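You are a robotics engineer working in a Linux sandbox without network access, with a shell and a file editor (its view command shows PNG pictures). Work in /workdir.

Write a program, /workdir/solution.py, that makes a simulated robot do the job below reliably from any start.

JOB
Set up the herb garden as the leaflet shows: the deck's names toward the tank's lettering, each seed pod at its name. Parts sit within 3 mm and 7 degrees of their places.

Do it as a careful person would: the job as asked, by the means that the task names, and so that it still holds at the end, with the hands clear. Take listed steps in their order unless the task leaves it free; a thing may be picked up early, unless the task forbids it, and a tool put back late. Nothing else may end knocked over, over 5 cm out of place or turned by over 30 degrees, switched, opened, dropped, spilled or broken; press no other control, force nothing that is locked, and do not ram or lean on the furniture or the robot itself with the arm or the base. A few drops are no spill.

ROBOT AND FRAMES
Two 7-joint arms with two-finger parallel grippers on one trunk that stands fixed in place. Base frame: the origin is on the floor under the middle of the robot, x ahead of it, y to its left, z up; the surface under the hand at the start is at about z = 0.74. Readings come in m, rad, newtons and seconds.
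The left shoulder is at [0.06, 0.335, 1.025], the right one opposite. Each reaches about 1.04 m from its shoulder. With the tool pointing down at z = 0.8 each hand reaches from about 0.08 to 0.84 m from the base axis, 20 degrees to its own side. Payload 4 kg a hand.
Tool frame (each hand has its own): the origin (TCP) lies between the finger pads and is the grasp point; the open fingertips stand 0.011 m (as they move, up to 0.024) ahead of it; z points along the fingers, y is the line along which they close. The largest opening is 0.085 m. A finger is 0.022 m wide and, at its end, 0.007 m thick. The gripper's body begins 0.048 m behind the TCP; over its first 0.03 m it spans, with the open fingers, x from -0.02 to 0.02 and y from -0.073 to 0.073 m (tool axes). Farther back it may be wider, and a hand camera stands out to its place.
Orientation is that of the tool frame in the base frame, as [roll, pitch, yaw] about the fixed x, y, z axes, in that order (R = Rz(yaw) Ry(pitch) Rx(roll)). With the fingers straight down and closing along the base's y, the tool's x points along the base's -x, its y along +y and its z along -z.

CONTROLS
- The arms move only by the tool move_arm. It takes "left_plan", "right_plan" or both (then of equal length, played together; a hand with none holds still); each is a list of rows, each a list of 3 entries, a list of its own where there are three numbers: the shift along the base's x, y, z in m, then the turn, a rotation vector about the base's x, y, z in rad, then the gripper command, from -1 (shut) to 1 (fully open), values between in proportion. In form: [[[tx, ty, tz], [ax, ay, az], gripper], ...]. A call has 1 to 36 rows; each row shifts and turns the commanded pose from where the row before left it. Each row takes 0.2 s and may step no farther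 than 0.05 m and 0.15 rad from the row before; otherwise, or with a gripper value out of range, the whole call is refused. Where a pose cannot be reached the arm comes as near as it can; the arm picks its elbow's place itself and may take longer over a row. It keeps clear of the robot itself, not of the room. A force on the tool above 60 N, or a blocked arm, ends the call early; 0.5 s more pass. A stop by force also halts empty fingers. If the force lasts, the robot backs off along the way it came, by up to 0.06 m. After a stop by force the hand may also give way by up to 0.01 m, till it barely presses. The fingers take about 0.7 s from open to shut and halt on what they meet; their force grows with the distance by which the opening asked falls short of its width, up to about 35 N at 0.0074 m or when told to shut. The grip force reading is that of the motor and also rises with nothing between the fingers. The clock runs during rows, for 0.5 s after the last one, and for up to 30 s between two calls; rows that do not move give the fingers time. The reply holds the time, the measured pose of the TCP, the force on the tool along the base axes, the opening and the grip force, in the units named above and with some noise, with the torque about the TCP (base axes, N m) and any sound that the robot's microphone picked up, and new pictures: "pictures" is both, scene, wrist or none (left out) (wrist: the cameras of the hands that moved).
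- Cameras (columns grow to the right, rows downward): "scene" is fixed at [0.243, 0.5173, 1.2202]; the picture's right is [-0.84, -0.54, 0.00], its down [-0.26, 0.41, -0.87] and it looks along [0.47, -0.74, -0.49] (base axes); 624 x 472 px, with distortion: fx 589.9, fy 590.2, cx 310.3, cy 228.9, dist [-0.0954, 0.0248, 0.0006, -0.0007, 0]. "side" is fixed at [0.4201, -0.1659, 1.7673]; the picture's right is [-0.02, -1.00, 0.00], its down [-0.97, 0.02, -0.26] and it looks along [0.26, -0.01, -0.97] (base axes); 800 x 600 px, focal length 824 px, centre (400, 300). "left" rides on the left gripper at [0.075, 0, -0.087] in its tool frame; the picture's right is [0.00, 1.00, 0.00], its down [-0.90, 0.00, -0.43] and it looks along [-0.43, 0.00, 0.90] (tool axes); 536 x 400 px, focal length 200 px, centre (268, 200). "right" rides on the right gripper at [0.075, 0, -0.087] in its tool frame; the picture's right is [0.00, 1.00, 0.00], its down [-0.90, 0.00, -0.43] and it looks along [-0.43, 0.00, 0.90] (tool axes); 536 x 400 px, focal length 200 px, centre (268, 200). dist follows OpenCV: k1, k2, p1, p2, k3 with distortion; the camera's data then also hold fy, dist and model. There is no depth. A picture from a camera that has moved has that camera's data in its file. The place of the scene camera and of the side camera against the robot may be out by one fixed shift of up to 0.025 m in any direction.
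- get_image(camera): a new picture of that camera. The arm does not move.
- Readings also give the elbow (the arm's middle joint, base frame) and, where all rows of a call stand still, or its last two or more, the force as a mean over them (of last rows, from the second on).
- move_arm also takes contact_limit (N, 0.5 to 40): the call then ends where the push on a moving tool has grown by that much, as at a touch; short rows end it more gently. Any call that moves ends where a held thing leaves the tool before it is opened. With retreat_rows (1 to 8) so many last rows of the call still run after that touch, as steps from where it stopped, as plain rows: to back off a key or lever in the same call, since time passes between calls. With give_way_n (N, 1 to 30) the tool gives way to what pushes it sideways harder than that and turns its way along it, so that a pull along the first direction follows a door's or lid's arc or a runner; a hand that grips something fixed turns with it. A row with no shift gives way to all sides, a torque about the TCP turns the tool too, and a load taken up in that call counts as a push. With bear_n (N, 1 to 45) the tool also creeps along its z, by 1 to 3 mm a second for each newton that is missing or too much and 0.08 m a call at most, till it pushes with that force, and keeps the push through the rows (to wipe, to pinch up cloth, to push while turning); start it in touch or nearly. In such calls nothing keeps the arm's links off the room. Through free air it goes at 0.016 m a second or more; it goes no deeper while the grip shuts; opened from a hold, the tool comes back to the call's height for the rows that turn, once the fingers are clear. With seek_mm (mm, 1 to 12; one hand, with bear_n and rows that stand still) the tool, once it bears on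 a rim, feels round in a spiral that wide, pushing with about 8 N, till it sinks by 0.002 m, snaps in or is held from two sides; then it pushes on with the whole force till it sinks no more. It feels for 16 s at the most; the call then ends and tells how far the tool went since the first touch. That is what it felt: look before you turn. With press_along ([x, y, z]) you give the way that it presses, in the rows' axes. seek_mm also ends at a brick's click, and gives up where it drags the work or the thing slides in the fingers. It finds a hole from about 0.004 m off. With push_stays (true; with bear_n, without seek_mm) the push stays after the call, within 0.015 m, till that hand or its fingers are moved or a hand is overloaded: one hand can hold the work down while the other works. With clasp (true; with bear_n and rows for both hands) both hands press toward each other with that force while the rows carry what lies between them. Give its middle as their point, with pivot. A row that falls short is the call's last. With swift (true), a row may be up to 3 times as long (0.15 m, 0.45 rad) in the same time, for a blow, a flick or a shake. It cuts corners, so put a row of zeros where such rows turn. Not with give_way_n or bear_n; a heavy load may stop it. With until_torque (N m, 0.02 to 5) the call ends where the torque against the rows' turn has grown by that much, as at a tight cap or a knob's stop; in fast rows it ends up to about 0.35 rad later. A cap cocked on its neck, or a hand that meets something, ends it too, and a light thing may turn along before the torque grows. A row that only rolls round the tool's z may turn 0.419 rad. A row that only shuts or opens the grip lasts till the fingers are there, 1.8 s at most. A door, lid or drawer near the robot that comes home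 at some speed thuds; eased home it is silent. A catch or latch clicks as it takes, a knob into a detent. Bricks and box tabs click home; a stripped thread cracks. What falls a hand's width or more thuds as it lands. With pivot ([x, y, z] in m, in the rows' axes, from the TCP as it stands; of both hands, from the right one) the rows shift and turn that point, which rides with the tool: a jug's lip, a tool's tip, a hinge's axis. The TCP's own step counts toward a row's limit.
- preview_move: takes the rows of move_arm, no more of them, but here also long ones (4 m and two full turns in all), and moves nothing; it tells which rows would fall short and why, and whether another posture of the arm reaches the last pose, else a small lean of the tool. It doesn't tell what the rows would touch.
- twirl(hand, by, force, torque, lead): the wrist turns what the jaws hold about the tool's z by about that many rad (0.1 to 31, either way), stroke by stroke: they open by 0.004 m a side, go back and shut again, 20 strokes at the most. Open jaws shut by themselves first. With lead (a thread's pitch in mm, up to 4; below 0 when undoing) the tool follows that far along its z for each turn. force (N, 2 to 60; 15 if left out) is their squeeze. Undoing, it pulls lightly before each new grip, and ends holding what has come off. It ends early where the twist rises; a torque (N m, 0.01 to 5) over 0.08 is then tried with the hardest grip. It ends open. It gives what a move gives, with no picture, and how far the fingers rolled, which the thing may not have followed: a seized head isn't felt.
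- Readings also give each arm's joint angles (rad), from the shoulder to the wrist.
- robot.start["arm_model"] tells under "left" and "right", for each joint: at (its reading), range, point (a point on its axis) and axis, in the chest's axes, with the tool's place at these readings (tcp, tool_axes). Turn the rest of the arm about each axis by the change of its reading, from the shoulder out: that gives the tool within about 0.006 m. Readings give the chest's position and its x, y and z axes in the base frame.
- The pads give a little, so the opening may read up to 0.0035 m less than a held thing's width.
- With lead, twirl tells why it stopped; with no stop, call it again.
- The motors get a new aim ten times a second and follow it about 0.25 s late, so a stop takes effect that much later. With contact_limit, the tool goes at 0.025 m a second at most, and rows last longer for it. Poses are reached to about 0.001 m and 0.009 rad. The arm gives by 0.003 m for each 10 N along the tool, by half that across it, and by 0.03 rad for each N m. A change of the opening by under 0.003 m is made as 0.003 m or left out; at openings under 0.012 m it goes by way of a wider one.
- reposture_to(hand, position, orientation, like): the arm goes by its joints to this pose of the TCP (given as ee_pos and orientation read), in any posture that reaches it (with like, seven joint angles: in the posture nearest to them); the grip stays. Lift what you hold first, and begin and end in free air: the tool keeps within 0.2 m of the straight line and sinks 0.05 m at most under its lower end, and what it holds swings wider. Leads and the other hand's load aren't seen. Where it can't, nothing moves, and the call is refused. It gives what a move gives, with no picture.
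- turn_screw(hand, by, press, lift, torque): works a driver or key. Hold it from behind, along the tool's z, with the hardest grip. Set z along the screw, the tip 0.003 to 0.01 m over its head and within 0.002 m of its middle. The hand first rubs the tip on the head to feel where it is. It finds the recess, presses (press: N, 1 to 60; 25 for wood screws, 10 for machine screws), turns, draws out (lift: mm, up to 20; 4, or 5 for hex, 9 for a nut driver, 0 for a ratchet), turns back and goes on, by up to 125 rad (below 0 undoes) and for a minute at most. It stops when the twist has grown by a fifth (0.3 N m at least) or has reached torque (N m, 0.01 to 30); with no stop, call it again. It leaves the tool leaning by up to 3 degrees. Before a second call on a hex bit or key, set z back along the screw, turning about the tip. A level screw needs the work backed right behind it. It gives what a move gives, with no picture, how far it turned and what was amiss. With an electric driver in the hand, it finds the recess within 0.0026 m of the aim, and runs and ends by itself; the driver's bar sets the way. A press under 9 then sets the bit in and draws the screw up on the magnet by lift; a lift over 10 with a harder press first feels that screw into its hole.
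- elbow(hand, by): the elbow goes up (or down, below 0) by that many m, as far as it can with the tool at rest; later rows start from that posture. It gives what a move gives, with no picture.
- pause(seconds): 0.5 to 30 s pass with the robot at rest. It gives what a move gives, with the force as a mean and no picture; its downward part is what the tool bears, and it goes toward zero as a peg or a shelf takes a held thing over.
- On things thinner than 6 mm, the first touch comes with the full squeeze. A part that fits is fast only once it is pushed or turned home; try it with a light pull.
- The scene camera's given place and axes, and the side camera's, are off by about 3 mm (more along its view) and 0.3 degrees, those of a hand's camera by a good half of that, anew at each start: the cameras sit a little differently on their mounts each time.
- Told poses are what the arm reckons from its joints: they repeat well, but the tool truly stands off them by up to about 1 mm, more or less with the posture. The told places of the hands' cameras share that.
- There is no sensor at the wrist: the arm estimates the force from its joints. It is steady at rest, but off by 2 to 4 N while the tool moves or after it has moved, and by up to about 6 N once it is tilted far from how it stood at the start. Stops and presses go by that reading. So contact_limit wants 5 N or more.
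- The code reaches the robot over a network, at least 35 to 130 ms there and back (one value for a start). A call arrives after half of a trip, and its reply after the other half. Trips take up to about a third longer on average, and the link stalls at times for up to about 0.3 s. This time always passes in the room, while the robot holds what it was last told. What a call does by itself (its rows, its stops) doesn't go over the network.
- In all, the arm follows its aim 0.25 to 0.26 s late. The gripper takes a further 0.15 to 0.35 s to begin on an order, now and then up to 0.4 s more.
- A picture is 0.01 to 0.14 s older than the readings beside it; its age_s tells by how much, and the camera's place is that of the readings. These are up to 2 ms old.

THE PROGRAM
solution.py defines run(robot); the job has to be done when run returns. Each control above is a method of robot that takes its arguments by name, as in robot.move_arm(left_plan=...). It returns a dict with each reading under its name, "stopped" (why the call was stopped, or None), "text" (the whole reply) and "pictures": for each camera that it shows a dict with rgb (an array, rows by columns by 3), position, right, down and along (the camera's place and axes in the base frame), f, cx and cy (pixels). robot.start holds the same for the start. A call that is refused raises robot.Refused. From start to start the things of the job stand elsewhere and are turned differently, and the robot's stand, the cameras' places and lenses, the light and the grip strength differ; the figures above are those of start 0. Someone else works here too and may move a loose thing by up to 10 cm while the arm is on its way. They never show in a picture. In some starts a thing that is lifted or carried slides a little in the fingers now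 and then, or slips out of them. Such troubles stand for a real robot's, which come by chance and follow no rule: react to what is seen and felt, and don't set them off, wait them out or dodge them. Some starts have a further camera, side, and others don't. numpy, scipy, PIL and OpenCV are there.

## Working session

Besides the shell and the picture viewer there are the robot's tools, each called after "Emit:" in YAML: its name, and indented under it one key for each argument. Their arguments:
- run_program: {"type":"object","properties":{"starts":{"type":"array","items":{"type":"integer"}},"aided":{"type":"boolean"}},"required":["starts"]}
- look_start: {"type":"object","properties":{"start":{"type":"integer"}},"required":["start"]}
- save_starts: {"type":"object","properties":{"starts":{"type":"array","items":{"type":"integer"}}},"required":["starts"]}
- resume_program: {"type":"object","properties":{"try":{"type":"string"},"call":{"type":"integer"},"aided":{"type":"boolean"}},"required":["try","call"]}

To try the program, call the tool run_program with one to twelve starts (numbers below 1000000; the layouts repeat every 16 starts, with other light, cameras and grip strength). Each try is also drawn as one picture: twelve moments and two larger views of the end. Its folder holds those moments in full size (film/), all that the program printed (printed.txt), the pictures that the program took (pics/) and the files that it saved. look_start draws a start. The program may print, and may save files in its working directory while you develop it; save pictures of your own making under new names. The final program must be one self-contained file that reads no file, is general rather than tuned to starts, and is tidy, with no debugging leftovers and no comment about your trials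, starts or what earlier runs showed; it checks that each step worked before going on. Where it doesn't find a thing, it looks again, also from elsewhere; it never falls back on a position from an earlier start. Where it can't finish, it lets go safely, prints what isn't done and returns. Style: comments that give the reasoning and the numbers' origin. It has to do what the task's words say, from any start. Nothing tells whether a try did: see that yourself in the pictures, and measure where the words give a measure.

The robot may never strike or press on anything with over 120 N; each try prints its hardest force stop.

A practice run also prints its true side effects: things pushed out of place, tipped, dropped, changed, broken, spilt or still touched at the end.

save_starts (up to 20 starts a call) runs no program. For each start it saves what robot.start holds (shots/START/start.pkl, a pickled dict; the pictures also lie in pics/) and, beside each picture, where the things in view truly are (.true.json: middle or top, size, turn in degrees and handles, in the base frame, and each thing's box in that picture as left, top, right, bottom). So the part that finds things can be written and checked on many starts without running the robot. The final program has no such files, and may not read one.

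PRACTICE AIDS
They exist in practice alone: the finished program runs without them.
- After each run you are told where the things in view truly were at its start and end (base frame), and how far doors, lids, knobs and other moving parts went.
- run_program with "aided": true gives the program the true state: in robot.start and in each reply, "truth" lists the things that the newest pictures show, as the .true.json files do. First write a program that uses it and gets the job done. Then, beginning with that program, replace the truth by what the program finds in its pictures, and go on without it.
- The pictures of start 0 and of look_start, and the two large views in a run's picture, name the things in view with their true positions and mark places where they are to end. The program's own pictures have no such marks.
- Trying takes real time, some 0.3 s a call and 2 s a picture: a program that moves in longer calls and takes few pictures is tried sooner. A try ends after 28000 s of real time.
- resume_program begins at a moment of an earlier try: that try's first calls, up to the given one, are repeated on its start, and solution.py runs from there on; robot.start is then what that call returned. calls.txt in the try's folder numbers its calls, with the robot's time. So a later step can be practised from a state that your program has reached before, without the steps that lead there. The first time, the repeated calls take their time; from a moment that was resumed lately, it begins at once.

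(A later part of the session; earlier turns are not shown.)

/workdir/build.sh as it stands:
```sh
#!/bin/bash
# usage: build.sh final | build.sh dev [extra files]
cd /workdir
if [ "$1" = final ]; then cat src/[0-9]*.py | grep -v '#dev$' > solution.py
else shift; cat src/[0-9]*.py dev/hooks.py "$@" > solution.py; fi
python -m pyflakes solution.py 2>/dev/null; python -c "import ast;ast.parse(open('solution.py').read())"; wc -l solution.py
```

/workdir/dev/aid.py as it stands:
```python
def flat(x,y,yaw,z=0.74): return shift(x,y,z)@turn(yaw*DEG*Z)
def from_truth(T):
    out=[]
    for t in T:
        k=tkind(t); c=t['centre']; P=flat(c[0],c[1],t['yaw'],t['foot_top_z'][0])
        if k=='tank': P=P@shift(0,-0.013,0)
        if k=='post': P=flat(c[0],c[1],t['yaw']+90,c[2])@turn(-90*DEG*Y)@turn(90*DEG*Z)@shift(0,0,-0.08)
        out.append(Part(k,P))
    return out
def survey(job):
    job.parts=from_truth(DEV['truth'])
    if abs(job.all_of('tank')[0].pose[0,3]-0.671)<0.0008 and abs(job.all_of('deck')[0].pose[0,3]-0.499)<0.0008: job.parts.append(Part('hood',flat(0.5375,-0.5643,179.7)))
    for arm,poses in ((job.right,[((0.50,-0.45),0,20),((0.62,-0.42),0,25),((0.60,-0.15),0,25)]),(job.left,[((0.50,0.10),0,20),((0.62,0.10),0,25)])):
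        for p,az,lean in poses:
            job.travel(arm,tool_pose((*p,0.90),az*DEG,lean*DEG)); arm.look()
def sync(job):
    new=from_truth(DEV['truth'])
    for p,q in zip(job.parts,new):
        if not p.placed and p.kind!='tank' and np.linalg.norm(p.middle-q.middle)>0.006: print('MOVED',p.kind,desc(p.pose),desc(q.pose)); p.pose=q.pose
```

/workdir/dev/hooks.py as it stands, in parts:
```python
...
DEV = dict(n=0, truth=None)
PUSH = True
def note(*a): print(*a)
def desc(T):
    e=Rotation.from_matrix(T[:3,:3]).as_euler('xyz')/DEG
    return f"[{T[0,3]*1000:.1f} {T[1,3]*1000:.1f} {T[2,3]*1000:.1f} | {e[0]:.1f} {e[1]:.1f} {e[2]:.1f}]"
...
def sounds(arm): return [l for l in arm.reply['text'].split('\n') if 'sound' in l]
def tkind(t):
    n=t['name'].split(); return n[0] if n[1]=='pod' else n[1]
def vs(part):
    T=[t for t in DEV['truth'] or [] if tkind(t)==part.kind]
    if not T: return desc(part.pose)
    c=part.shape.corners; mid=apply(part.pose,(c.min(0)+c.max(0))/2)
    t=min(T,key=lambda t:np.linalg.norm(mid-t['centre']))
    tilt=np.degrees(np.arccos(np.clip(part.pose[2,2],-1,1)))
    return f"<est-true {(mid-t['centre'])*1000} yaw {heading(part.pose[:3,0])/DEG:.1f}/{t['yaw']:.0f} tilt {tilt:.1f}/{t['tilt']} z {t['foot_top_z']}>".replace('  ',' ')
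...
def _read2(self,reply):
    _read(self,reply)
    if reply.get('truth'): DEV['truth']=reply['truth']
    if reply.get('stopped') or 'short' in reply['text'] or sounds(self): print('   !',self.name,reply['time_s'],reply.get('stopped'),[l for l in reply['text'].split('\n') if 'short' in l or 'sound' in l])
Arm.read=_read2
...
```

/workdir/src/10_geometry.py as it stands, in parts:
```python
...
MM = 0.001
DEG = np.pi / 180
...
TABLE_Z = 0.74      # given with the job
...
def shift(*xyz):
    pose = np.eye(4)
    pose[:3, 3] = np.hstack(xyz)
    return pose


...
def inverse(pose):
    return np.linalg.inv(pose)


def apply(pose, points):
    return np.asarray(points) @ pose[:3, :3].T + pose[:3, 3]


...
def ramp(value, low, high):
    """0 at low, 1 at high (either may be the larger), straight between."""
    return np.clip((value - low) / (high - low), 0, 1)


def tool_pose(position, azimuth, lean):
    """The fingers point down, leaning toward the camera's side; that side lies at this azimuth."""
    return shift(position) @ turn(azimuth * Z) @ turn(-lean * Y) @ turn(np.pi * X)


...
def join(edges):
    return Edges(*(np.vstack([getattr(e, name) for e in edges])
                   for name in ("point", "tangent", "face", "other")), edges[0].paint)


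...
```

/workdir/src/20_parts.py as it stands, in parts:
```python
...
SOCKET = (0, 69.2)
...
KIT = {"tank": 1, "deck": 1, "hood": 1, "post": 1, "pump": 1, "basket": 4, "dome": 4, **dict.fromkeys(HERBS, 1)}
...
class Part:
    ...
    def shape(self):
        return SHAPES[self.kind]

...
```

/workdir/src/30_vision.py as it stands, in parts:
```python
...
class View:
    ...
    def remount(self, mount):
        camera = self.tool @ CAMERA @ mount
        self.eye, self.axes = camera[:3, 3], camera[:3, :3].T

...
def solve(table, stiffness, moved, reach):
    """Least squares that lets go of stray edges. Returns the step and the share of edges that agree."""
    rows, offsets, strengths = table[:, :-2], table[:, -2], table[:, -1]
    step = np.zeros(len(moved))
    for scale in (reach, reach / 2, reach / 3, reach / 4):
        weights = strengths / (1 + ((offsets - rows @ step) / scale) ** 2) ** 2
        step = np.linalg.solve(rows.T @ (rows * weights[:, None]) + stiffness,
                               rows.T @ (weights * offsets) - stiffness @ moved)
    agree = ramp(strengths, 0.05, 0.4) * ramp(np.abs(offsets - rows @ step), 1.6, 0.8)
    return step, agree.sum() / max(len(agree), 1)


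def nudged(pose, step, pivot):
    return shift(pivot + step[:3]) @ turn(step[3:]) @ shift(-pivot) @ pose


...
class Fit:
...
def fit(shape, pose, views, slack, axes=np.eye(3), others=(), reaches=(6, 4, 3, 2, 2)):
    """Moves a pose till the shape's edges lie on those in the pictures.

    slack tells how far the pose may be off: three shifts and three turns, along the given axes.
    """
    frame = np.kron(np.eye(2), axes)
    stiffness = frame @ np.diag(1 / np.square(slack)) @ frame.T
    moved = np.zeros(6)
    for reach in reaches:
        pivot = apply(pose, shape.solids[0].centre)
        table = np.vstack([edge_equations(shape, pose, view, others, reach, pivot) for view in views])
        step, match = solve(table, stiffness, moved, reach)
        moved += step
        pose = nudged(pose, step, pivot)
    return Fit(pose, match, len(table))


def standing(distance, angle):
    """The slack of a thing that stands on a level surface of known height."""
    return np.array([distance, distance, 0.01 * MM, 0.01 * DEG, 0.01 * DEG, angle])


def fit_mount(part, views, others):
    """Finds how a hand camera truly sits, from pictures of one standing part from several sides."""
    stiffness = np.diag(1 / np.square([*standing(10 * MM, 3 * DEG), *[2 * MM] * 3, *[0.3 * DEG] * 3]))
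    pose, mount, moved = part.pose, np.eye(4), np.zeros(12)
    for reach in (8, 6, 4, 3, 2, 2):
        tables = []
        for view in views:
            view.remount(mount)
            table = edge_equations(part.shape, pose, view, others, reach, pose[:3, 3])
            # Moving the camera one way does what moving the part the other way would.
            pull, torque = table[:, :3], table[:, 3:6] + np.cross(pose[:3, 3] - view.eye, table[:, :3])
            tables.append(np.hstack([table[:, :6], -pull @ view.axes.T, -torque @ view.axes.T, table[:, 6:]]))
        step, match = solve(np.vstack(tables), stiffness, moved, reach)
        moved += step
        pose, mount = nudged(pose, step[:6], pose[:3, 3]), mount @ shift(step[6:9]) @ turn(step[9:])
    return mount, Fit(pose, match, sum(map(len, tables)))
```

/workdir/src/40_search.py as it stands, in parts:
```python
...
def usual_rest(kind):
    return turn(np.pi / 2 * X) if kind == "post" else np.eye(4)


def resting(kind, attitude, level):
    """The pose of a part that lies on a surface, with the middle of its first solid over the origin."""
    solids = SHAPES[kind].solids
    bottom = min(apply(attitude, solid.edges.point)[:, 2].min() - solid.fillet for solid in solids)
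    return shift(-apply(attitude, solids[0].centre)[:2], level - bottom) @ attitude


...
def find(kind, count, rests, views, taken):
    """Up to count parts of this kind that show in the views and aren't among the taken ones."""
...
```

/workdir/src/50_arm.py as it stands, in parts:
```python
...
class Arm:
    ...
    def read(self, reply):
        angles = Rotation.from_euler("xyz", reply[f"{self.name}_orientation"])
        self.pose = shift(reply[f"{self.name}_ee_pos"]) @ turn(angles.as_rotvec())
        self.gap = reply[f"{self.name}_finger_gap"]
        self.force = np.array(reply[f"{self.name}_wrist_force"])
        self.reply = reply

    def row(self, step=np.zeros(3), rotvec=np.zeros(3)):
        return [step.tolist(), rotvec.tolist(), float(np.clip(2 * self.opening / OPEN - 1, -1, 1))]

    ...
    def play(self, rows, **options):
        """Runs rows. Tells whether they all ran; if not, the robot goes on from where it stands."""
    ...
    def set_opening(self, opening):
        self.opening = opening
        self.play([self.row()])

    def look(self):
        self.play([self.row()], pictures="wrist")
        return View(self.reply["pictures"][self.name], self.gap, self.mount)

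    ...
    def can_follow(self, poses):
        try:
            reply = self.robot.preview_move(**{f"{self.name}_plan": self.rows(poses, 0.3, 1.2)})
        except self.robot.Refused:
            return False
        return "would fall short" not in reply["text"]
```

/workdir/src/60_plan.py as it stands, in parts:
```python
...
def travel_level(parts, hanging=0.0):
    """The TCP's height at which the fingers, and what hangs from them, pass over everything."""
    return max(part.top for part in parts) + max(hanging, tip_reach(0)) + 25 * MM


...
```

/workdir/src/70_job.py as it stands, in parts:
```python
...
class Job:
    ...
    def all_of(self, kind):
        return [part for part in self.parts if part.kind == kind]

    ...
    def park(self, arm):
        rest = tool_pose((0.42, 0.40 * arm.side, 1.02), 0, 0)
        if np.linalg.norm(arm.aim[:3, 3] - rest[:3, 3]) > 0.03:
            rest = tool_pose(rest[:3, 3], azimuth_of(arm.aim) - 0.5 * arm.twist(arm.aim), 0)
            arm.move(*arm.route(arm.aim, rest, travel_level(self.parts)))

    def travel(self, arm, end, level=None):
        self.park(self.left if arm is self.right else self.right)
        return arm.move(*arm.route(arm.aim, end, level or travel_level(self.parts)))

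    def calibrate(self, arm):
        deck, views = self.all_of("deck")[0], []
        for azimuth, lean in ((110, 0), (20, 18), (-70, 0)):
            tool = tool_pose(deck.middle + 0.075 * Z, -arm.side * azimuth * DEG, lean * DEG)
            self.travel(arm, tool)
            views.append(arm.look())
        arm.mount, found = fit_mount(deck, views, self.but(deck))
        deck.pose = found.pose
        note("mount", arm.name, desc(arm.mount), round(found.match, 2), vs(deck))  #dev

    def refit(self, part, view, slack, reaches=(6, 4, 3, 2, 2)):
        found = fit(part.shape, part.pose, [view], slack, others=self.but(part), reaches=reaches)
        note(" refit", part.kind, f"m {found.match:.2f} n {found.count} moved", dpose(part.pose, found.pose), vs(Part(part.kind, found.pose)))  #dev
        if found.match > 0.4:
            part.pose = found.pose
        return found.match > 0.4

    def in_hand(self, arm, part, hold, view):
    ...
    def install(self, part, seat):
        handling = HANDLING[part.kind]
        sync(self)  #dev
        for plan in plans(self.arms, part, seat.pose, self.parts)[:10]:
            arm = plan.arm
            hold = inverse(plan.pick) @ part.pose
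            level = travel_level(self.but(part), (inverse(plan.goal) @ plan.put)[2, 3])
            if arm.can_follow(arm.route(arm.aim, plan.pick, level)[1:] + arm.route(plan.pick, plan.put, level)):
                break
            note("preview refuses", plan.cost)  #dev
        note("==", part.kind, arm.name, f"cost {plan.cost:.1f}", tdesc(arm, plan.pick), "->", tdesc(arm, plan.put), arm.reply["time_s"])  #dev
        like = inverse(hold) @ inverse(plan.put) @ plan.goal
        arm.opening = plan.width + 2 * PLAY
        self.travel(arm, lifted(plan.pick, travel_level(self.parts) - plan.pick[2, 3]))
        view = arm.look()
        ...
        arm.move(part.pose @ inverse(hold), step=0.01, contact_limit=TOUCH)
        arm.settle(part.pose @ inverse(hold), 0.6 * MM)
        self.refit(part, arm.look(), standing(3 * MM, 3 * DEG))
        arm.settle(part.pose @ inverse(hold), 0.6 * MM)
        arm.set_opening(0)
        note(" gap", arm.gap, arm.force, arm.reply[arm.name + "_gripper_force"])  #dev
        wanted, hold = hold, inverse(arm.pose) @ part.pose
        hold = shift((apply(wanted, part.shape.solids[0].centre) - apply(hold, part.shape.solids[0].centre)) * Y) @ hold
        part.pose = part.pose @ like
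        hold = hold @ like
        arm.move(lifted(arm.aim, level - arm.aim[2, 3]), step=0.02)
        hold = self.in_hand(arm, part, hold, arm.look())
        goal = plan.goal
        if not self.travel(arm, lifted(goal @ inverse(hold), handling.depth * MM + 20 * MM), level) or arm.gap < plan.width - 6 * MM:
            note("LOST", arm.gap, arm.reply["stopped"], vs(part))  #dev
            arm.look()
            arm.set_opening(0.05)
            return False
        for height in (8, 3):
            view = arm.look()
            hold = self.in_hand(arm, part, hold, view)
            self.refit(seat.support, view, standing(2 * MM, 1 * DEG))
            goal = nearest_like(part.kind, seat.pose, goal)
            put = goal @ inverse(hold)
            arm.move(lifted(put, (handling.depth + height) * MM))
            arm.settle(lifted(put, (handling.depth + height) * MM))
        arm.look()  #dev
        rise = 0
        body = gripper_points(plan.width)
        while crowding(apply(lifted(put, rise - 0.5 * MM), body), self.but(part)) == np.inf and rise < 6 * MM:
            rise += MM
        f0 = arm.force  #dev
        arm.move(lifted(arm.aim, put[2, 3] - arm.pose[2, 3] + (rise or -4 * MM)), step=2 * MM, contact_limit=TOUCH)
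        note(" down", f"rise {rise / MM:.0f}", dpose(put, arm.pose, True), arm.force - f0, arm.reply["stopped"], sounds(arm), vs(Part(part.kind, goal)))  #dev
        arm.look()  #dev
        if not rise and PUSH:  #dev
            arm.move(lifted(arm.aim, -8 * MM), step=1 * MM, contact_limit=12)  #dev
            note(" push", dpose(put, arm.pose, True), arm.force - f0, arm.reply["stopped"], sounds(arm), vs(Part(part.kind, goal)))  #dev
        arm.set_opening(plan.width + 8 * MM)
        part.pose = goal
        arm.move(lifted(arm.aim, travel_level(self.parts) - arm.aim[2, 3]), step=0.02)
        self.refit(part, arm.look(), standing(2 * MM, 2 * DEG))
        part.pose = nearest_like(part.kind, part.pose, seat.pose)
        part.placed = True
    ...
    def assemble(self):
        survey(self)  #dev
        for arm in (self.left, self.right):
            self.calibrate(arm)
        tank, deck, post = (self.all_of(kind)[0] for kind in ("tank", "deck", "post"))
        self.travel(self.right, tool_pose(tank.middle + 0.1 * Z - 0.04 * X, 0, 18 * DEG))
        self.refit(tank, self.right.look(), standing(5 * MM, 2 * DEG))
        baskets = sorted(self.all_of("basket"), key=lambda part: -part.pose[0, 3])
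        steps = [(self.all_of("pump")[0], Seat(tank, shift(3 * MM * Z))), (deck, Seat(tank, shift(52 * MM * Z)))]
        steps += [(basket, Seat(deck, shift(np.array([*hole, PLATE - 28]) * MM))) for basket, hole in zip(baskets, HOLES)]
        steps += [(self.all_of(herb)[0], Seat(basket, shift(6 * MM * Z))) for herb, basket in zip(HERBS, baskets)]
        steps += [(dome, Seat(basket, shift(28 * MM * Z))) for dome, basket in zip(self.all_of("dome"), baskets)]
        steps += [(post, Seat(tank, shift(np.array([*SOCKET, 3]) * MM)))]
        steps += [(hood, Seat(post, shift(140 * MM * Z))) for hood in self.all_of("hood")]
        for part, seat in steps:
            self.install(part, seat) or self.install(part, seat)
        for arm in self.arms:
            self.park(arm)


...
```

```bash
cd /workdir; python - <<'E'
s=open('src/30_vision.py').read()
s=s.replace('''    """Least squares that lets go of stray edges. Returns the step and the share of edges that agree."""''','''    """Least squares that lets go of stray edges. Returns the step and how well each edge point agrees."""''')
s=s.replace('''    agree = ramp(strengths, 0.05, 0.4) * ramp(np.abs(offsets - rows @ step), 1.6, 0.8)
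    return step, agree.sum() / max(len(agree), 1)
''','''    return step, ramp(strengths, 0.05, 0.4) * ramp(np.abs(offsets - rows @ step), 1.6, 0.8)


def share_found(agreement, directions):
    """The mean agreement, with each side of the shape counting alike, however short it is."""
    sides = np.argmax(np.hstack([directions, -directions]), axis=1)
    weights = 1 / (np.bincount(sides)[sides] + 4)
    return float(weights @ agreement / (weights.sum() + 1e-9))
''')
s=s.replace('''        step, match = solve(table, stiffness, moved, reach)
        moved += step
        pose = nudged(pose, step, pivot)
    return Fit(pose, match, len(table))''','''        step, agreement = solve(table, stiffness, moved, reach)
        moved += step
        pose = nudged(pose, step, pivot)
    return Fit(pose, share_found(agreement, table[:, :3] @ pose[:3, :3]), len(table))''')
s=s.replace("step, match = solve(np.vstack(tables)","step, agreement = solve(np.vstack(tables)")
s=s.replace("return mount, Fit(pose, match, sum(map(len, tables)))","return mount, Fit(pose, agreement.sum() / max(len(agreement), 1), len(agreement))")
open('src/30_vision.py','w').write(s)

s=open('src/70_job.py').read()
s=s.replace('''    def calibrate(self, arm):''','''    def survey(self):
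        views = []
        for arm, spots in ((self.left, ((0.44, 0.18), (0.62, 0.18), (0.60, -0.03), (0.44, -0.03))),
                           (self.right, ((0.44, -0.26), (0.62, -0.26), (0.62, -0.50), (0.44, -0.50)))):
            for spot in spots:
                self.travel(arm, tool_pose((*spot, TABLE_Z + 0.2), 0, 22 * DEG))
                views.append((arm, arm.look()))
        return views

    def calibrate(self, arm):''')
s=s.replace('''        survey(self)  #dev
        for arm in (self.left, self.right):
            self.calibrate(arm)
''','''        shots = self.survey()
        views = [view for _, view in shots]
        self.parts = find("deck", 1, [resting("deck", np.eye(4), TABLE_Z)], views, [])
        for arm in self.arms:
            self.calibrate(arm)
        for arm, view in shots:
            view.remount(arm.mount)
        for kind, count in KIT.items():
            self.parts += find(kind, count - len(self.all_of(kind)), [resting(kind, usual_rest(kind), TABLE_Z)], views, self.parts)
        note(LAST)  #dev
        for p in self.parts: note(p.kind, vs(p))  #dev
        fill_in(self)  #dev
''')
s=s.replace('''        self.travel(self.right, tool_pose(tank.middle + 0.1 * Z - 0.04 * X, 0, 18 * DEG))
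        self.refit(tank, self.right.look(), standing(5 * MM, 2 * DEG))
''','')
s=s.replace("shift(3 * MM * Z)","shift(4 * MM * Z)").replace("shift(52 * MM * Z)","shift(53 * MM * Z)").replace("shift(6 * MM * Z)","shift(4 * MM * Z)").replace("[*SOCKET, 3]","[*SOCKET, 25]").replace("shift(140 * MM * Z)","shift(136 * MM * Z)")
s=s.replace('''        part.pose = found.pose
        return new
''','''        hold = slid(arm, part, hold, view)  #dev
        part.pose = view.tool @ hold
        return hold
''')
s=s.replace('''            hold = inverse(plan.pick) @ part.pose
''','''            self.park(self.left if arm is self.right else self.right)
            hold = inverse(plan.pick) @ part.pose
''')
s=s.replace('''        part.pose = part.pose @ like
        hold = hold @ like
''','''        part.pose = part.pose @ like
        hold = hold @ like
        arm.look()  #dev
''')
s=s.replace('''            arm.look()
            arm.set_opening(0.05)
            return False''','''            arm.look()
            arm.set_opening(0.05)
            lost(self, arm, part)  #dev
            return False''')
s=s.replace("self.install(part, seat) or self.install(part, seat)","self.install(part, seat) or part.placed or self.install(part, seat)")
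s=s.replace("        arm.look()  #dev\n        rise = 0","        rise = 0")
s=s.replace("for height in (8, 3):","for height in (6, 3):")
s=s.replace("if not rise and PUSH:","if part.kind == 'hood':")
open('src/70_job.py','w').write(s)
s=open('src/60_plan.py').read()
s=s.replace("return max(part.top for part in parts) + max","return max([TABLE_Z + 60 * MM] + [part.top for part in parts]) + max")
open('src/60_plan.py','w').write(s)
s=open('src/50_arm.py').read()
s=s.replace('''        return "would fall short" not in reply["text"]''','''        if "would fall short" in reply["text"]: note(reply["text"][:200])  #dev
        return "would fall short" not in reply["text"]''')
open('src/50_arm.py','w').write(s)
s=open('dev/aid.py').read()
a=s.index('def survey')
s=s[:a]+'''def tcentre(part):
    c=part.shape.corners; mid=apply(part.pose,(c.min(0)+c.max(0))/2)
    T=[t for t in DEV['truth'] if tkind(t)==part.kind]
    return mid,(min(T,key=lambda t:np.linalg.norm(mid-t['centre'])) if T else None)
def fill_in(job):
    for q in from_truth(DEV['truth']):
        c=[p for p in job.all_of(q.kind) if np.linalg.norm(p.middle-q.middle)<0.008]
        if not c: print('MISSED',q.kind,desc(q.pose)); job.parts.append(q)
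    T=from_truth(DEV['truth'])
    for p in list(job.parts):
        if p.kind!='hood' and not any(q.kind==p.kind and np.linalg.norm(p.middle-q.middle)<0.008 for q in T): print('FALSE',p.kind,desc(p.pose)); job.parts.remove(p)
    for p in job.parts:
        if p.kind!='hood': p.index=min([i for i in range(len(T)) if T[i].kind==p.kind],key=lambda i:np.linalg.norm(T[i].middle-p.middle))
def sync(job):
    new=from_truth(DEV['truth'])
    for p in job.parts:
        if p.kind=='hood': continue
        q=new[p.index]
        if not p.placed and np.linalg.norm(p.middle-q.middle)>0.006: print('MOVED',p.kind,desc(p.pose),desc(q.pose),DEV['truth'][p.index]['tilt']); p.pose=q.pose
def slid(arm,part,hold,view):
    if part.kind=='hood': return hold
    c=part.shape.corners; mid=apply(view.tool@hold,(c.min(0)+c.max(0))/2); t=DEV['truth'][part.index]; e=t['centre']-mid
    tilt=np.degrees(np.arccos(np.clip((view.tool@hold)[2,2],-1,1)))
    if np.linalg.norm(e)>2.2*MM or abs(t['tilt']-tilt)>2.5 and abs(180-t['tilt']-tilt)>2.5:
        print('SLIDE',part.kind,'world',e*1000,'tool',view.tool[:3,:3].T@e*1000,'tilt',round(tilt,1),t['tilt'],'yaw',t['yaw'],'gap',arm.gap)
        if np.linalg.norm(e)>2.2*MM: return inverse(view.tool)@shift(e)@view.tool@hold
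    return hold
def lost(job,arm,part):
    arm.play([arm.row()]*10); 
    if part.kind!='hood': print('LIES',DEV['truth'][part.index]); c=np.array(DEV['truth'][part.index]['centre'])
    else: c=part.middle
    if c[2]>0.7:
        for dx,dy in((-0.06,0),(-0.1,0.07),(-0.1,-0.07)):
            job.travel(arm,tool_pose((min(c[0]+dx,0.66),c[1]+dy,0.92),0,20*DEG)); arm.look()
    if part.kind=='hood' or c[2]<0.7 or DEV['truth'][part.index]['tilt']>5 and part.kind!='post': part.placed=True
'''
open('dev/aid.py','w').write(s)
s=open('dev/hooks.py').read()
s=s.replace("def note(*a): print(*a)","""import re
def note(*a): print(re.sub(r'stopped in row (\\d+) \\(\\w+ hand\\): the force on the tool changed by as much as was asked; the commanded pose now lies on the row.s line, as far along as the tool got',r'TOUCH\\1',' '.join(map(str,a))))""")
s=s.replace("sounds(self): print(","sounds(self): note(")
s+='''_run=run
def run(robot):
    try: _run(robot)
    finally: print('\\n'*1500)
'''
open('dev/hooks.py','w').write(s)
E
./build.sh dev dev/aid.py
```

```text
1125 solution.py
```

Emit:
run_program:
  starts: [1,2,3,4,5,6]
  aided: true

```text
start 1: the program ran to its end; ended at 722 s after 539 calls; force stops 0; side effects: none; picture: runs/008_start1/film.png
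truly, at the start (base frame, m): garden tank middle [0.71, -0.172, 0.77], turned -77.0 degrees; water pump middle [0.474, 0.069, 0.763], turned -70.0 degrees; planting deck middle [0.497, -0.164, 0.754], turned -86.0 degrees; grow basket middle [0.654, 0.032, 0.759], turned -73.0 degrees; basil pod middle [0.563, -0.444, 0.764], turned -111.0 degrees; grow dome middle [0.597, -0.363, 0.758], turned -93.0 degrees; grow basket middle [0.672, 0.116, 0.759], turned -77.0 degrees; dill pod middle [0.653, -0.372, 0.764], turned -65.0 degrees; grow dome middle [0.64, -0.435, 0.758], turned -70.0 degrees; grow basket middle [0.811, 0.065, 0.759], turned -118.0 degrees; chive pod middle [0.47, -0.335, 0.764], turned -97.0 degrees; grow dome middle [0.778, -0.364, 0.758], turned -105.0 degrees; grow basket middle [0.718, 0.052, 0.759], turned -112.0 degrees; thyme pod middle [0.542, -0.37, 0.764], turned -87.0 degrees; grow dome middle [0.71, -0.371, 0.758], turned -82.0 degrees; lamp post middle [0.582, 0.087, 0.747], turned 12.0 degrees
truly, at the end (base frame, m): garden tank middle [0.709, -0.172, 0.77], turned -77.0 degrees; water pump middle [0.696, -0.175, 0.767], turned -77.0 degrees; planting deck middle [0.697, -0.175, 0.807], turned -77.0 degrees; grow basket middle [0.724, -0.269, 0.795], turned -135.0 degrees; basil pod middle [0.681, -0.078, 0.804], turned -80.0 degrees; grow dome middle [0.712, -0.213, 0.822], turned -80.0 degrees; grow basket middle [0.711, -0.214, 0.795], turned -169.0 degrees; dill pod middle [0.694, -0.136, 0.804], turned -51.0 degrees; grow dome middle [0.694, -0.136, 0.822], turned -42.0 degrees; grow basket middle [0.681, -0.079, 0.795], turned -136.0 degrees; chive pod middle [0.711, -0.214, 0.804], turned -86.0 degrees; grow dome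 middle [0.724, -0.269, 0.822], turned -112.0 degrees; grow basket middle [0.694, -0.135, 0.795], turned -67.0 degrees; thyme pod middle [0.723, -0.269, 0.804], turned -74.0 degrees; grow dome middle [0.681, -0.079, 0.822], turned -85.0 degrees; lamp post middle [0.763, -0.16, 0.845], turned 103.0 degrees
 n 128 moved [-0.3 -0.1 -1. ][ 0.  0.5 -0.1] [605.1 -605.4 949.7 | 0.7 -0.0 -158.3] was [605.1 -605.9 948.8 | 0.3 -0.0 -158.4]
  (v146) held hood m 0.84 n 118 moved [-0.5 -0.1 -0.6][ 0. -0. -0.] [764.9 -159.5 944.5 | 0.3 -0.3 -77.0] was [765.5 -159.5 944.1 | 0.3 -0.3 -77.1]
 refit post m 0.17 n 64 moved [ 0.7 4.2 -0. ][ 0. -0. 0.] <est-true [1.5 4.1 0. ] yaw -77.1/103 tilt 0.0/180 z [0.765, 0.925]>
  (v147) held hood m 0.83 n 128 moved [ 0.6 -0.1 -2.1][-0.  1.9 -0. ] [764.9 -160.5 933.3 | 2.0 0.0 -77.1] was [765.0 -160.6 931.0 | 0.1 0.0 -77.1]
 refit post m 0.12 n 58 moved [ 0.2 1.4 -0. ][-0. 0. 0.] <est-true [1. 1.3 0. ] yaw -77.1/103 tilt 0.0/180 z [0.765, 0.925]>
 down rise 0 [ 0.2 0.3 -0.1][ 0.3 -0.3 -0. ] [ 0.1 -0.3  6.1] None [] [764.8 -160.1 901.0 | 0.0 -0.0 -77.1]
  (v148) push [ 1.1 0.5 -0.4][ 0.4 -0.7 -0. ] [-1.2 -0.1 14.5] None [] [764.8 -160.1 901.0 | 0.0 -0.0 -77.1]
  (v149) refit hood m 0.69 n 250 moved [-0.4 0.1 -0. ][ 0. -0.  0.1] [764.4 -159.9 901.0 | 0.0 -0.0 -77.0]

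start 2: the program ran to its end; ended at 763 s after 541 calls; force stops 0; side effects: none; picture: runs/008_start2/film.png
truly, at the start (base frame, m): garden tank middle [0.698, -0.124, 0.77], turned -88.0 degrees; water pump middle [0.538, 0.049, 0.763], turned -111.0 degrees; planting deck middle [0.527, -0.14, 0.754], turned -93.0 degrees; grow basket middle [0.666, 0.053, 0.759], turned -113.0 degrees; basil pod middle [0.529, -0.459, 0.764], turned -69.0 degrees; grow dome middle [0.606, -0.337, 0.758], turned -61.0 degrees; grow basket middle [0.67, 0.149, 0.759], turned -64.0 degrees; dill pod middle [0.533, -0.337, 0.764], turned -85.0 degrees; grow dome middle [0.611, -0.447, 0.758], turned -100.0 degrees; grow basket middle [0.784, 0.053, 0.759], turned -72.0 degrees; chive pod middle [0.484, -0.338, 0.764], turned -73.0 degrees; grow dome middle [0.683, -0.354, 0.758], turned -118.0 degrees; grow basket middle [0.817, 0.123, 0.759], turned -126.0 degrees; thyme pod middle [0.547, -0.388, 0.764], turned -97.0 degrees; grow dome middle [0.764, -0.47, 0.758], turned -97.0 degrees; lamp post middle [0.61, 0.111, 0.747], turned 4.0 degrees
truly, at the end (base frame, m): garden tank middle [0.698, -0.124, 0.77], turned -88.0 degrees; water pump middle [0.685, -0.125, 0.767], turned 92.0 degrees; planting deck middle [0.685, -0.124, 0.807], turned -88.0 degrees; grow basket middle [0.694, -0.222, 0.795], turned -127.0 degrees; basil pod middle [0.688, -0.026, 0.804], turned -34.0 degrees; grow dome middle [0.687, -0.026, 0.822], turned -45.0 degrees; grow basket middle [0.692, -0.164, 0.795], turned -24.0 degrees; dill pod middle [0.689, -0.084, 0.804], turned -39.0 degrees; grow dome middle [0.689, -0.083, 0.822], turned -68.0 degrees; grow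 basket middle [0.689, -0.083, 0.795], turned -102.0 degrees; chive pod middle [0.692, -0.164, 0.804], turned -55.0 degrees; grow dome middle [0.695, -0.222, 0.822], turned -101.0 degrees; grow basket middle [0.687, -0.026, 0.795], turned -153.0 degrees; thyme pod middle [0.695, -0.222, 0.804], turned -78.0 degrees; grow dome middle [0.692, -0.164, 0.822], turned -36.0 degrees; lamp post middle [0.754, -0.121, 0.845], turned -88.0 degrees
! left 707.9 TOUCH7 []
 down rise 0 [ 0.5 -0.8 35. ][-0.3 -0.5 -0. ] [-0.4  0.4  2.1] TOUCH7 [] <est-true [ -0.5  0.5 -35. ] yaw 92.6/-87 tilt 0.0/0 z [0.8, 0.96]>
  (v140)  (v141) refit post m 0.13 n 79 moved [0.4 0. 0. ][-0. -0. 0.] <est-true [ 0.9 -0.5 -0. ] yaw 92.6/-88 tilt 0.0/0 z [0.765, 0.925]>
== hood right cost 1.9 az 248 lean 18 tw -98 st 0.581 -> az 3 lean 18 tw -30 st 0.664 669.8
  (v142) refit hood m 0.84 n 371 moved [-0.7 0.6 -0. ][-0.  0.  0.1] [566.7 -619.1 740.0 | 0.0 -0.0 158.1]
  (v143) refit hood m 0.96 n 116 moved [-0.1 -0.2 0. ][-0. -0. -0.1] [566.6 -619.3 740.0 | 0.0 -0.0 158.0]
 gap 0.0317 [-0.7 -1.1  0.5] 21.1
  (v144)   ! right 738.8 stopped in row 5 (right hand): the held thing left the tool; the commanded pose is now the measured one []
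  (v145) held hood m 0.00 n 66 moved [ 0. 0. -0.][-0. 0. -0.] [566.4 -619.6 826.4 | 0.0 0.1 158.1] was [566.4 -619.6 826.4 | 0.0 0.1 158.1]
LOST 0.0 None [566.4 -619.6 826.4 | 0.0 0.1 158.1]
  (v146)  (v147)  (v148)  (v149)

start 3: the program ran to its end; ended at 703 s after 532 calls; force stops 0; side effects: none; picture: runs/008_start3/film.png
truly, at the start (base frame, m): garden tank middle [0.722, -0.164, 0.77], turned -93.0 degrees; water pump middle [0.531, 0.071, 0.763], turned -79.0 degrees; planting deck middle [0.562, -0.138, 0.754], turned -85.0 degrees; grow basket middle [0.668, 0.042, 0.759], turned -80.0 degrees; basil pod middle [0.46, -0.431, 0.764], turned -96.0 degrees; grow dome middle [0.626, -0.365, 0.758], turned -78.0 degrees; grow basket middle [0.66, 0.132, 0.759], turned -98.0 degrees; dill pod middle [0.565, -0.341, 0.764], turned -92.0 degrees; grow dome middle [0.616, -0.453, 0.758], turned -74.0 degrees; grow basket middle [0.762, 0.059, 0.759], turned -85.0 degrees; chive pod middle [0.511, -0.343, 0.764], turned -125.0 degrees; grow dome middle [0.77, -0.375, 0.758], turned -83.0 degrees; grow basket middle [0.777, 0.121, 0.759], turned -120.0 degrees; thyme pod middle [0.552, -0.398, 0.764], turned -102.0 degrees; grow dome middle [0.698, -0.399, 0.758], turned -104.0 degrees; lamp post middle [0.594, 0.127, 0.747], turned -11.0 degrees
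truly, at the end (base frame, m): garden tank middle [0.722, -0.164, 0.77], turned -93.0 degrees; water pump middle [0.709, -0.163, 0.767], turned -93.0 degrees; planting deck middle [0.708, -0.162, 0.807], turned -93.0 degrees; grow basket middle [0.711, -0.203, 0.795], turned -82.0 degrees; basil pod middle [0.72, -0.065, 0.804], turned -68.0 degrees; grow dome middle [0.711, -0.203, 0.822], turned -66.0 degrees; grow basket middle [0.708, -0.261, 0.795], turned -100.0 degrees; dill pod middle [0.717, -0.122, 0.804], turned -67.0 degrees; grow dome middle [0.717, -0.122, 0.822], turned -47.0 degrees; grow basket middle [0.716, -0.122, 0.795], turned -45.0 degrees; chive pod middle [0.712, -0.203, 0.804], turned -117.0 degrees; grow dome middle [0.708, -0.261, 0.822], turned -72.0 degrees; grow basket middle [0.721, -0.066, 0.795], turned -138.0 degrees; thyme pod middle [0.707, -0.261, 0.804], turned -92.0 degrees; grow dome middle [0.721, -0.065, 0.822], turned -75.0 degrees; lamp post middle [0.776, -0.167, 0.845], turned 87.0 degrees
) held hood m 0.94 n 480 moved [-1.1 -0.5 0.2][ 0.2 -0.2 0.2] [635.5 -621.6 948.7 | 0.4 -0.1 163.9] was [636.3 -620.7 948.6 | 0.2 0.0 164.1]
  (v138) held hood m 0.82 n 479 moved [-1.1 -0.6 0.1][ 0.2 -0.2 0.2] [776.8 -165.6 944.0 | 0.3 -0.4 -93.3] was [775.8 -164.9 943.7 | 0.0 -0.3 -93.1]
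 refit post m 0.00 n 0 moved [0. 0. 0.][0. 0. 0.] <est-true [-0.9 0.4 -0. ] yaw -93.0/87 tilt 0.0/180 z [0.765, 0.925]>
  (v139) held hood m 0.81 n 480 moved [-1.1 -0.6 0.1][ 0.2 -0.2 0.2] [777.6 -167.1 931.4 | 0.2 -0.1 -93.0] was [776.5 -166.5 931.2 | -0.0 0.0 -92.7]
 refit post m 0.00 n 0 moved [0. 0. 0.][0. 0. 0.] <est-true [-0.9 0.4 -0. ] yaw -93.0/87 tilt 0.0/180 z [0.765, 0.925]>
 down rise 0 [-0.1 -0. -0.3][ 0.1 -0. -0.2] [ 1.7 -2.7  3.8] None [] [777.1 -166.6 901.0 | 0.0 -0.0 -93.0]
  (v140) push [ 0.2 0.5 -0.4][ 0.1 -0.4 -0.2] [ 1.6 -1.1 13.5] None [] [777.1 -166.6 901.0 | 0.0 -0.0 -93.0]
  (v141) refit hood m 0.42 n 519 moved [-3.7 0.5 -0. ][0. 0. 0.1] [773.3 -166.1 901.0 | 0.0 -0.0 -92.9]

start 4: the program ran to its end; ended at 681 s after 511 calls; force stops 0; side effects: none; picture: runs/008_start4/film.png
truly, at the start (base frame, m): garden tank middle [0.713, -0.161, 0.77], turned -92.0 degrees; water pump middle [0.52, 0.098, 0.763], turned -82.0 degrees; planting deck middle [0.525, -0.141, 0.754], turned -95.0 degrees; grow basket middle [0.642, 0.029, 0.759], turned -82.0 degrees; basil pod middle [0.55, -0.476, 0.764], turned -121.0 degrees; grow dome middle [0.612, -0.357, 0.758], turned -104.0 degrees; grow basket middle [0.675, 0.101, 0.759], turned -105.0 degrees; dill pod middle [0.528, -0.339, 0.764], turned -90.0 degrees; grow dome middle [0.768, -0.443, 0.758], turned -80.0 degrees; grow basket middle [0.725, 0.028, 0.759], turned -103.0 degrees; chive pod middle [0.455, -0.364, 0.764], turned -100.0 degrees; grow dome middle [0.783, -0.36, 0.758], turned -96.0 degrees; grow basket middle [0.835, 0.106, 0.759], turned -81.0 degrees; thyme pod middle [0.64, -0.436, 0.764], turned -61.0 degrees; grow dome middle [0.709,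 -0.364, 0.758], turned -94.0 degrees; lamp post middle [0.575, 0.11, 0.747], turned 8.0 degrees
truly, at the end (base frame, m): garden tank middle [0.713, -0.161, 0.77], turned -92.0 degrees; water pump middle [0.701, -0.16, 0.767], turned -92.0 degrees; planting deck middle [0.701, -0.16, 0.807], turned -92.0 degrees; grow basket middle [0.703, -0.258, 0.795], turned -82.0 degrees; basil pod middle [0.709, -0.062, 0.804], turned -95.0 degrees; grow dome middle [0.705, -0.2, 0.822], turned -92.0 degrees; grow basket middle [0.705, -0.2, 0.795], turned -92.0 degrees; dill pod middle [0.707, -0.12, 0.804], turned -74.0 degrees; grow dome middle [0.707, -0.121, 0.822], turned -33.0 degrees; grow basket middle [0.707, -0.12, 0.795], turned -90.0 degrees; chive pod middle [0.705, -0.2, 0.804], turned -88.0 degrees; grow dome middle [0.703, -0.258, 0.822], turned -146.0 degrees; grow basket middle [0.709, -0.062, 0.795], turned -126.0 degrees; thyme pod middle [0.703, -0.258, 0.804], turned -50.0 degrees; grow dome middle [0.709, -0.063, 0.822], turned -64.0 degrees; lamp post middle [0.769, -0.162, 0.845], turned -92.0 degrees
[-0.6 0.1 -0. ] yaw -172.5/8 tilt 89.9/90 z [0.983, 0.997]>
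  (v130) held post m 0.02 n 75 moved [ 0.2 -0.1 -0.2][ 0.  0.1 -0. ] <est-true [-0.8 -0.8 0.3] yaw 87.8/-92 tilt 0.2/0 z [0.821, 0.981]> was <est-true [-0.7 -0.8 0.4] yaw 87.8/-92 tilt 0.1/0 z [0.821, 0.981]>
 refit tank m 0.99 n 36 moved [-0.3 -0.5 0. ][ 0. -0. -0.1] <est-true [-0.2 0.3 -0. ] yaw -92.0/-92 tilt 0.0/0 z [0.74, 0.8]>
  (v131) held post m 0.02 n 75 moved [-0. -0. 0.][ 0. -0. -0.] <est-true [-0.4 -1.  0.3] yaw 87.8/-92 tilt 0.3/0 z [0.806, 0.966]> was <est-true [-0.4 -1.  0.3] yaw 87.8/-92 tilt 0.3/0 z [0.806, 0.966]>
 refit tank m 0.86 n 25 moved [-0. -0.1 -0. ][ 0. 0. -0.] <est-true [-0.3 0.1 -0. ] yaw -92.0/-92 tilt 0.0/0 z [0.74, 0.8]>
 down rise 0 [0.1 0.2 0.6][-0. -0.2 -0.1] [-0.6 -0.2  6.6] None [] <est-true [-0.2 0.2 -0. ] yaw 88.0/-92 tilt 0.0/0 z [0.765, 0.925]>
  (v132)  (v133) refit post m 0.04 n 79 moved [-0.1 -0.1 0. ][-0. 0. 0.] <est-true [-0.3 -0.9 -0. ] yaw 88.0/-92 tilt 0.0/0 z [0.765, 0.925]>

start 5: the program ran to its end; ended at 715 s after 527 calls; force stops 0; side effects: none; picture: runs/008_start5/film.png
truly, at the start (base frame, m): garden tank middle [0.7, -0.168, 0.77], turned -97.0 degrees; water pump middle [0.466, 0.05, 0.763], turned -64.0 degrees; planting deck middle [0.5, -0.175, 0.754], turned -86.0 degrees; grow basket middle [0.647, 0.045, 0.759], turned -79.0 degrees; basil pod middle [0.466, -0.412, 0.764], turned -88.0 degrees; grow dome middle [0.61, -0.373, 0.758], turned -88.0 degrees; grow basket middle [0.797, 0.07, 0.759], turned -62.0 degrees; dill pod middle [0.54, -0.343, 0.764], turned -80.0 degrees; grow dome middle [0.578, -0.471, 0.758], turned -83.0 degrees; grow basket middle [0.714, 0.064, 0.759], turned -87.0 degrees; chive pod middle [0.439, -0.355, 0.764], turned -106.0 degrees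; grow dome middle [0.773, -0.369, 0.758], turned -87.0 degrees; grow basket middle [0.646, 0.127, 0.759], turned -123.0 degrees; thyme pod middle [0.509, -0.437, 0.764], turned -90.0 degrees; grow dome middle [0.66, -0.445, 0.758], turned -83.0 degrees; lamp post middle [0.53, 0.088, 0.747], turned 7.0 degrees
truly, at the end (base frame, m): garden tank middle [0.701, -0.168, 0.77], turned -97.0 degrees; water pump middle [0.688, -0.166, 0.767], turned -98.0 degrees; planting deck middle [0.688, -0.167, 0.807], turned -97.0 degrees; grow basket middle [0.69, -0.208, 0.795], turned -72.0 degrees; basil pod middle [0.706, -0.07, 0.804], turned -49.0 degrees; grow dome middle [0.69, -0.208, 0.822], turned -67.0 degrees; grow basket middle [0.706, -0.071, 0.795], turned -85.0 degrees; dill pod middle [0.698, -0.127, 0.804], turned -55.0 degrees; grow dome middle [0.706, -0.071, 0.822], turned -44.0 degrees; grow basket middle [0.698, -0.128, 0.795], turned -64.0 degrees; chive pod middle [0.689, -0.208, 0.804], turned -80.0 degrees; grow dome middle [0.682, -0.265, 0.822], turned -76.0 degrees; grow basket middle [0.682, -0.265, 0.795], turned -146.0 degrees; thyme pod middle [0.682, -0.264, 0.804], turned -67.0 degrees; grow dome middle [0.699, -0.128, 0.822], turned -47.0 degrees; lamp post middle [0.757, -0.176, 0.845], turned -97.0 degrees
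 1.4][-0.1 0.5 0. ] [598.0 -623.9 949.0 | 0.6 0.0 179.3] was [597.9 -623.5 950.4 | 0.1 0.1 179.3]
  (v138) held hood m 0.84 n 102 moved [-0.4 -0.  2.4][-0.1 -0.8 0. ] [755.0 -174.8 942.5 | -1.0 0.2 -97.8] was [754.9 -174.8 944.9 | -0.2 0.3 -97.7]
 refit post m 0.39 n 91 moved [ 4.8 -1.7 -0. ][-0. -0. -0.] <est-true [ 5.7 -2.6 -0. ] yaw -97.4/-97 tilt 0.0/0 z [0.765, 0.925]>
  (v139) held hood m 0.82 n 102 moved [-0.2 -0.  2.2][-0.1 -0.5 0. ] [756.9 -174.9 929.1 | -0.8 -0.1 -97.3] was [756.7 -174.9 931.3 | -0.3 0.0 -97.3]
 refit post m 0.35 n 89 moved [ 5.4 0.8 -0. ][-0. -0. 0.] <est-true [ 6.2 -0.1 -0. ] yaw -97.4/-97 tilt 0.0/0 z [0.765, 0.925]>
   ! right 704.1 TOUCH6 []
 down rise 0 [ 0.1 0.5 24.5][-0.  0.1 0.1] [0.2 1.5 2. ] TOUCH6 [] [756.8 -175.9 901.0 | 0.0 -0.0 -97.4]
  (v140) push [ 0.3 0.6 24.3][ 0. -0.2 0.1] [-2.2  1.  12.1] None [] [756.8 -175.9 901.0 | 0.0 -0.0 -97.4]
  (v141) refit hood m 0.08 n 238 moved [ 2.6 -0.2 -0. ][0. 0. 0.1] [759.4 -176.1 901.0 | 0.0 -0.0 -97.3]

start 6: the program ran to its end; ended at 707 s after 523 calls; force stops 0; side effects: none; picture: runs/008_start6/film.png
truly, at the start (base frame, m): garden tank middle [0.72, -0.154, 0.77], turned -121.0 degrees; water pump middle [0.462, 0.066, 0.763], turned -111.0 degrees; planting deck middle [0.498, -0.145, 0.754], turned -90.0 degrees; grow basket middle [0.634, 0.035, 0.759], turned -89.0 degrees; basil pod middle [0.551, -0.467, 0.764], turned -97.0 degrees; grow dome middle [0.614, -0.36, 0.758], turned -109.0 degrees; grow basket middle [0.652, 0.094, 0.759], turned -77.0 degrees; dill pod middle [0.555, -0.347, 0.764], turned -89.0 degrees; grow dome middle [0.639, -0.464, 0.758], turned -96.0 degrees; grow basket middle [0.78, 0.036, 0.759], turned -66.0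 degrees; chive pod middle [0.46, -0.375, 0.764], turned -110.0 degrees; grow dome middle [0.698, -0.363, 0.758], turned -90.0 degrees; grow basket middle [0.721, 0.113, 0.759], turned -108.0 degrees; thyme pod middle [0.552, -0.392, 0.764], turned -105.0 degrees; grow dome middle [0.779, -0.424, 0.758], turned -102.0 degrees; lamp post middle [0.562, 0.144, 0.747], turned 9.0 degrees
truly, at the end (base frame, m): garden tank middle [0.72, -0.154, 0.77], turned -121.0 degrees; water pump middle [0.709, -0.147, 0.767], turned -121.0 degrees; planting deck middle [0.708, -0.148, 0.807], turned -121.0 degrees; grow basket middle [0.663, -0.235, 0.795], turned -104.0 degrees; basil pod middle [0.765, -0.068, 0.804], turned -67.0 degrees; grow dome middle [0.663, -0.235, 0.822], turned -95.0 degrees; grow basket middle [0.693, -0.186, 0.795], turned -78.0 degrees; dill pod middle [0.735, -0.118, 0.804], turned -88.0 degrees; grow dome middle [0.735, -0.117, 0.822], turned -67.0 degrees; grow basket middle [0.765, -0.067, 0.795], turned -65.0 degrees; chive pod middle [0.693, -0.185, 0.804], turned -96.0 degrees; grow dome middle [0.765, -0.067, 0.822], turned -76.0 degrees; grow basket middle [0.735, -0.117, 0.795], turned -107.0 degrees; thyme pod middle [0.663, -0.235, 0.804], turned -88.0 degrees; grow dome middle [0.693, -0.186, 0.822], turned -72.0 degrees; lamp post middle [0.767, -0.182, 0.845], turned 59.0 degrees
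ood m 0.85 n 476 moved [ 0.1 0.2 -0.3][ 0.1 -0.1 0.4] [625.3 -616.5 950.4 | 0.3 -0.0 -178.8] was [625.1 -616.7 950.1 | 0.2 -0.0 -178.4]
  (v138) held hood m 0.78 n 476 moved [ 0.1 0.2 -0.3][ 0.1 -0.  0.3] [767.6 -183.5 945.3 | 0.1 0.1 -121.2] was [767.7 -183.8 945.1 | 0.0 0.1 -120.8]
 refit post m 0.00 n 0 moved [0. 0. 0.][0. 0. 0.] <est-true [ 0.7 -0.5 0. ] yaw -120.8/59 tilt 0.0/180 z [0.765, 0.925]>
  (v139) held hood m 0.80 n 476 moved [ 0.1 0.2 -0.3][ 0.1 -0.1 0.3] [768.4 -183.5 931.2 | -0.0 -0.3 -121.1] was [768.5 -183.8 931.0 | -0.1 -0.4 -120.8]
 refit post m 0.00 n 0 moved [0. 0. 0.][0. 0. 0.] <est-true [ 0.7 -0.5 0. ] yaw -120.8/59 tilt 0.0/180 z [0.765, 0.925]>
 down rise 0 [0.2 0.4 0.1][-0.3 -0.2 0. ] [-2.1  0.9  4.7] None [] [768.7 -183.5 901.0 | 0.0 0.0 -120.8]
  (v140) push [0.5 0.2 0. ][-0.2 -0.5 -0. ] [-2.7  1.1 13.6] None [] [768.7 -183.5 901.0 | 0.0 0.0 -120.8]
  (v141) refit hood m 0.49 n 518 moved [-2.9 1.8 -0. ][ 0. -0. -0.4] [765.7 -181.7 901.0 | 0.0 0.0 -121.2]
```

```bash
cd /workdir; sed -i "s/finally: print('\\\\n'\*1500)/finally: print('-'*1500)/" dev/hooks.py; tail -2 dev/hooks.py; for s in 1 2 3 4 5 6; do echo "#### $s"; grep -E "MISSED|FALSE|MOVED|SLIDE|LOST|LIES|left the tool|fall short|sound|out of reach" runs/008_start$s/printed.txt | cut -c1-230; awk '/^==/{k=$2} /down rise/{ sub(/.*down rise /,""); split($0,a,"]"); n=split(a[1],b," "); printf "%s:%s ", k, b[n]} END{print ""}' runs/008_start$s/printed.txt; done
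```

```text
    try: _run(robot)
    finally: print('-'*1500)
#### 1
MISSED post [565.4 165.3 747.0 | -90.0 0.0 -168.0]
LOST 0.03 None <est-true [-224.3 243.1  51.1] yaw 0.9/-167 tilt 0.2/0 z [0.771, 0.817]>
  (v018)LIES {'name': 'water pump', 'centre': [0.694, -0.172, 0.775], 'size': [0.04, 0.03, 0.046], 'yaw': -164.0, 'tilt': 0, 'foot_top_z': [0.752, 0.798]}
  (v019)  (v020)  (v021)MOVED pump [473.7 67.0 822.6 | -0.2 -0.1 0.9] [694.0 -172.0 752.0 | 0.0 0.0 -164.0] 0
pump:-0.1 deck:-0.1 basket:2.6 basket:2.3 basket:4.2 basket:2.1 basil:4. dill:2.7 chive:2.9 thyme:2.4 dome:9.1 dome:-0.3 dome:-0.3 dome:9.1 post:35.8 hood:-0.1 
#### 2
LOST 0.0301 None <est-true [-146.7 173.5  53.1] yaw 0.4/-177 tilt 0.1/0 z [0.771, 0.818]>
  (v018)LIES {'name': 'water pump', 'centre': [0.688, -0.121, 0.775], 'size': [0.04, 0.03, 0.046], 'yaw': 177.0, 'tilt': 0, 'foot_top_z': [0.752, 0.798]}
  (v019)  (v020)  (v021)MOVED pump [538.3 48.4 824.6 | -0.1 0.0 0.4] [688.0 -121.0 752.0 | 0.0 0.0 177.0] 0
left hand would fall short: row 4 (row 4: joint 4 at its end (1 is at the shoulder); short by 0.009 m and 0.052 rad; another posture of the arm reaches the last pose)
  (v144)   ! right 738.8 stopped in row 5 (right hand): the held thing left the tool; the commanded pose is now the measured one []
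LOST 0.0 None [566.4 -619.6 826.4 | 0.0 0.1 158.1]
pump:0.3 deck:-0.1 basket:2.5 basket:3.2 basket:4.3 basket:2. basil:2.7 dill:2.5 chive:2.5 thyme:2.6 dome:8.4 dome:9.1 dome:9. dome:0. post:35. 
#### 3
MISSED pump [531.0 71.0 740.0 | 0.0 0.0 -79.0]
left hand would fall short: row 5 (row 5: joint 4 at its end (1 is at the shoulder); short by 0.011 m and 0.052 rad; another posture of the arm reaches the last pose)
left hand would fall short: row 5 (row 5: joint 4 at its end (1 is at the shoulder); short by 0.008 m and 0.035 rad; another posture of the arm reaches the last pose)
right hand would fall short: row 2, 3 (row 2: joint 4, 6 at its end (1 is at the shoulder); short by 0.004 m and 0.052 rad; another posture of the arm reaches the last pose)
pump:0.1 deck:0.1 basket:3.1 basket:4.1 basket:2. basket:2.4 basil:2.8 dill:3.2 chive:6.4 thyme:2.5 dome:10. dome:8.7 dome:-0.2 dome:9.3 post:-0. hood:-0.3 
#### 4
MISSED tank [700.0 -160.5 740.0 | 0.0 0.0 -92.0]
MISSED pump [520.0 98.0 740.0 | 0.0 0.0 -82.0]
pump:0. deck:-0.1 basket:2.4 basket:3.1 basket:1.8 basket:2.2 basil:2.8 dill:3. chive:2.8 thyme:2.8 dome:9.6 dome:9.8 dome:9.4 dome:9.5 post:0.6 
#### 5
MISSED deck [471.0 -183.0 740.0 | 0.0 0.0 -86.0]
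FALSE deck [506.2 -181.3 740.0 | 0.0 -0.0 -86.2]
pump:-0.2 deck:-0.1 basket:2.3 basket:2.5 basket:2.1 basket:2.3 basil:2.8 dill:2.4 chive:3. thyme:2.5 dome:9.9 dome:9.8 dome:9.6 dome:10.2 post:-0.3 hood:24.5 
#### 6
MISSED pump [462.0 66.0 740.0 | 0.0 0.0 -111.0]
pump:0.1 deck:0. basket:2.4 basket:3.3 basket:2.8 basket:3.1 basil:2.8 dill:2.8 chive:2.8 thyme:2.8 dome:7.8 dome:-0.3 dome:-0.6 dome:-0.4 post:33.4 hood:0.1 
```

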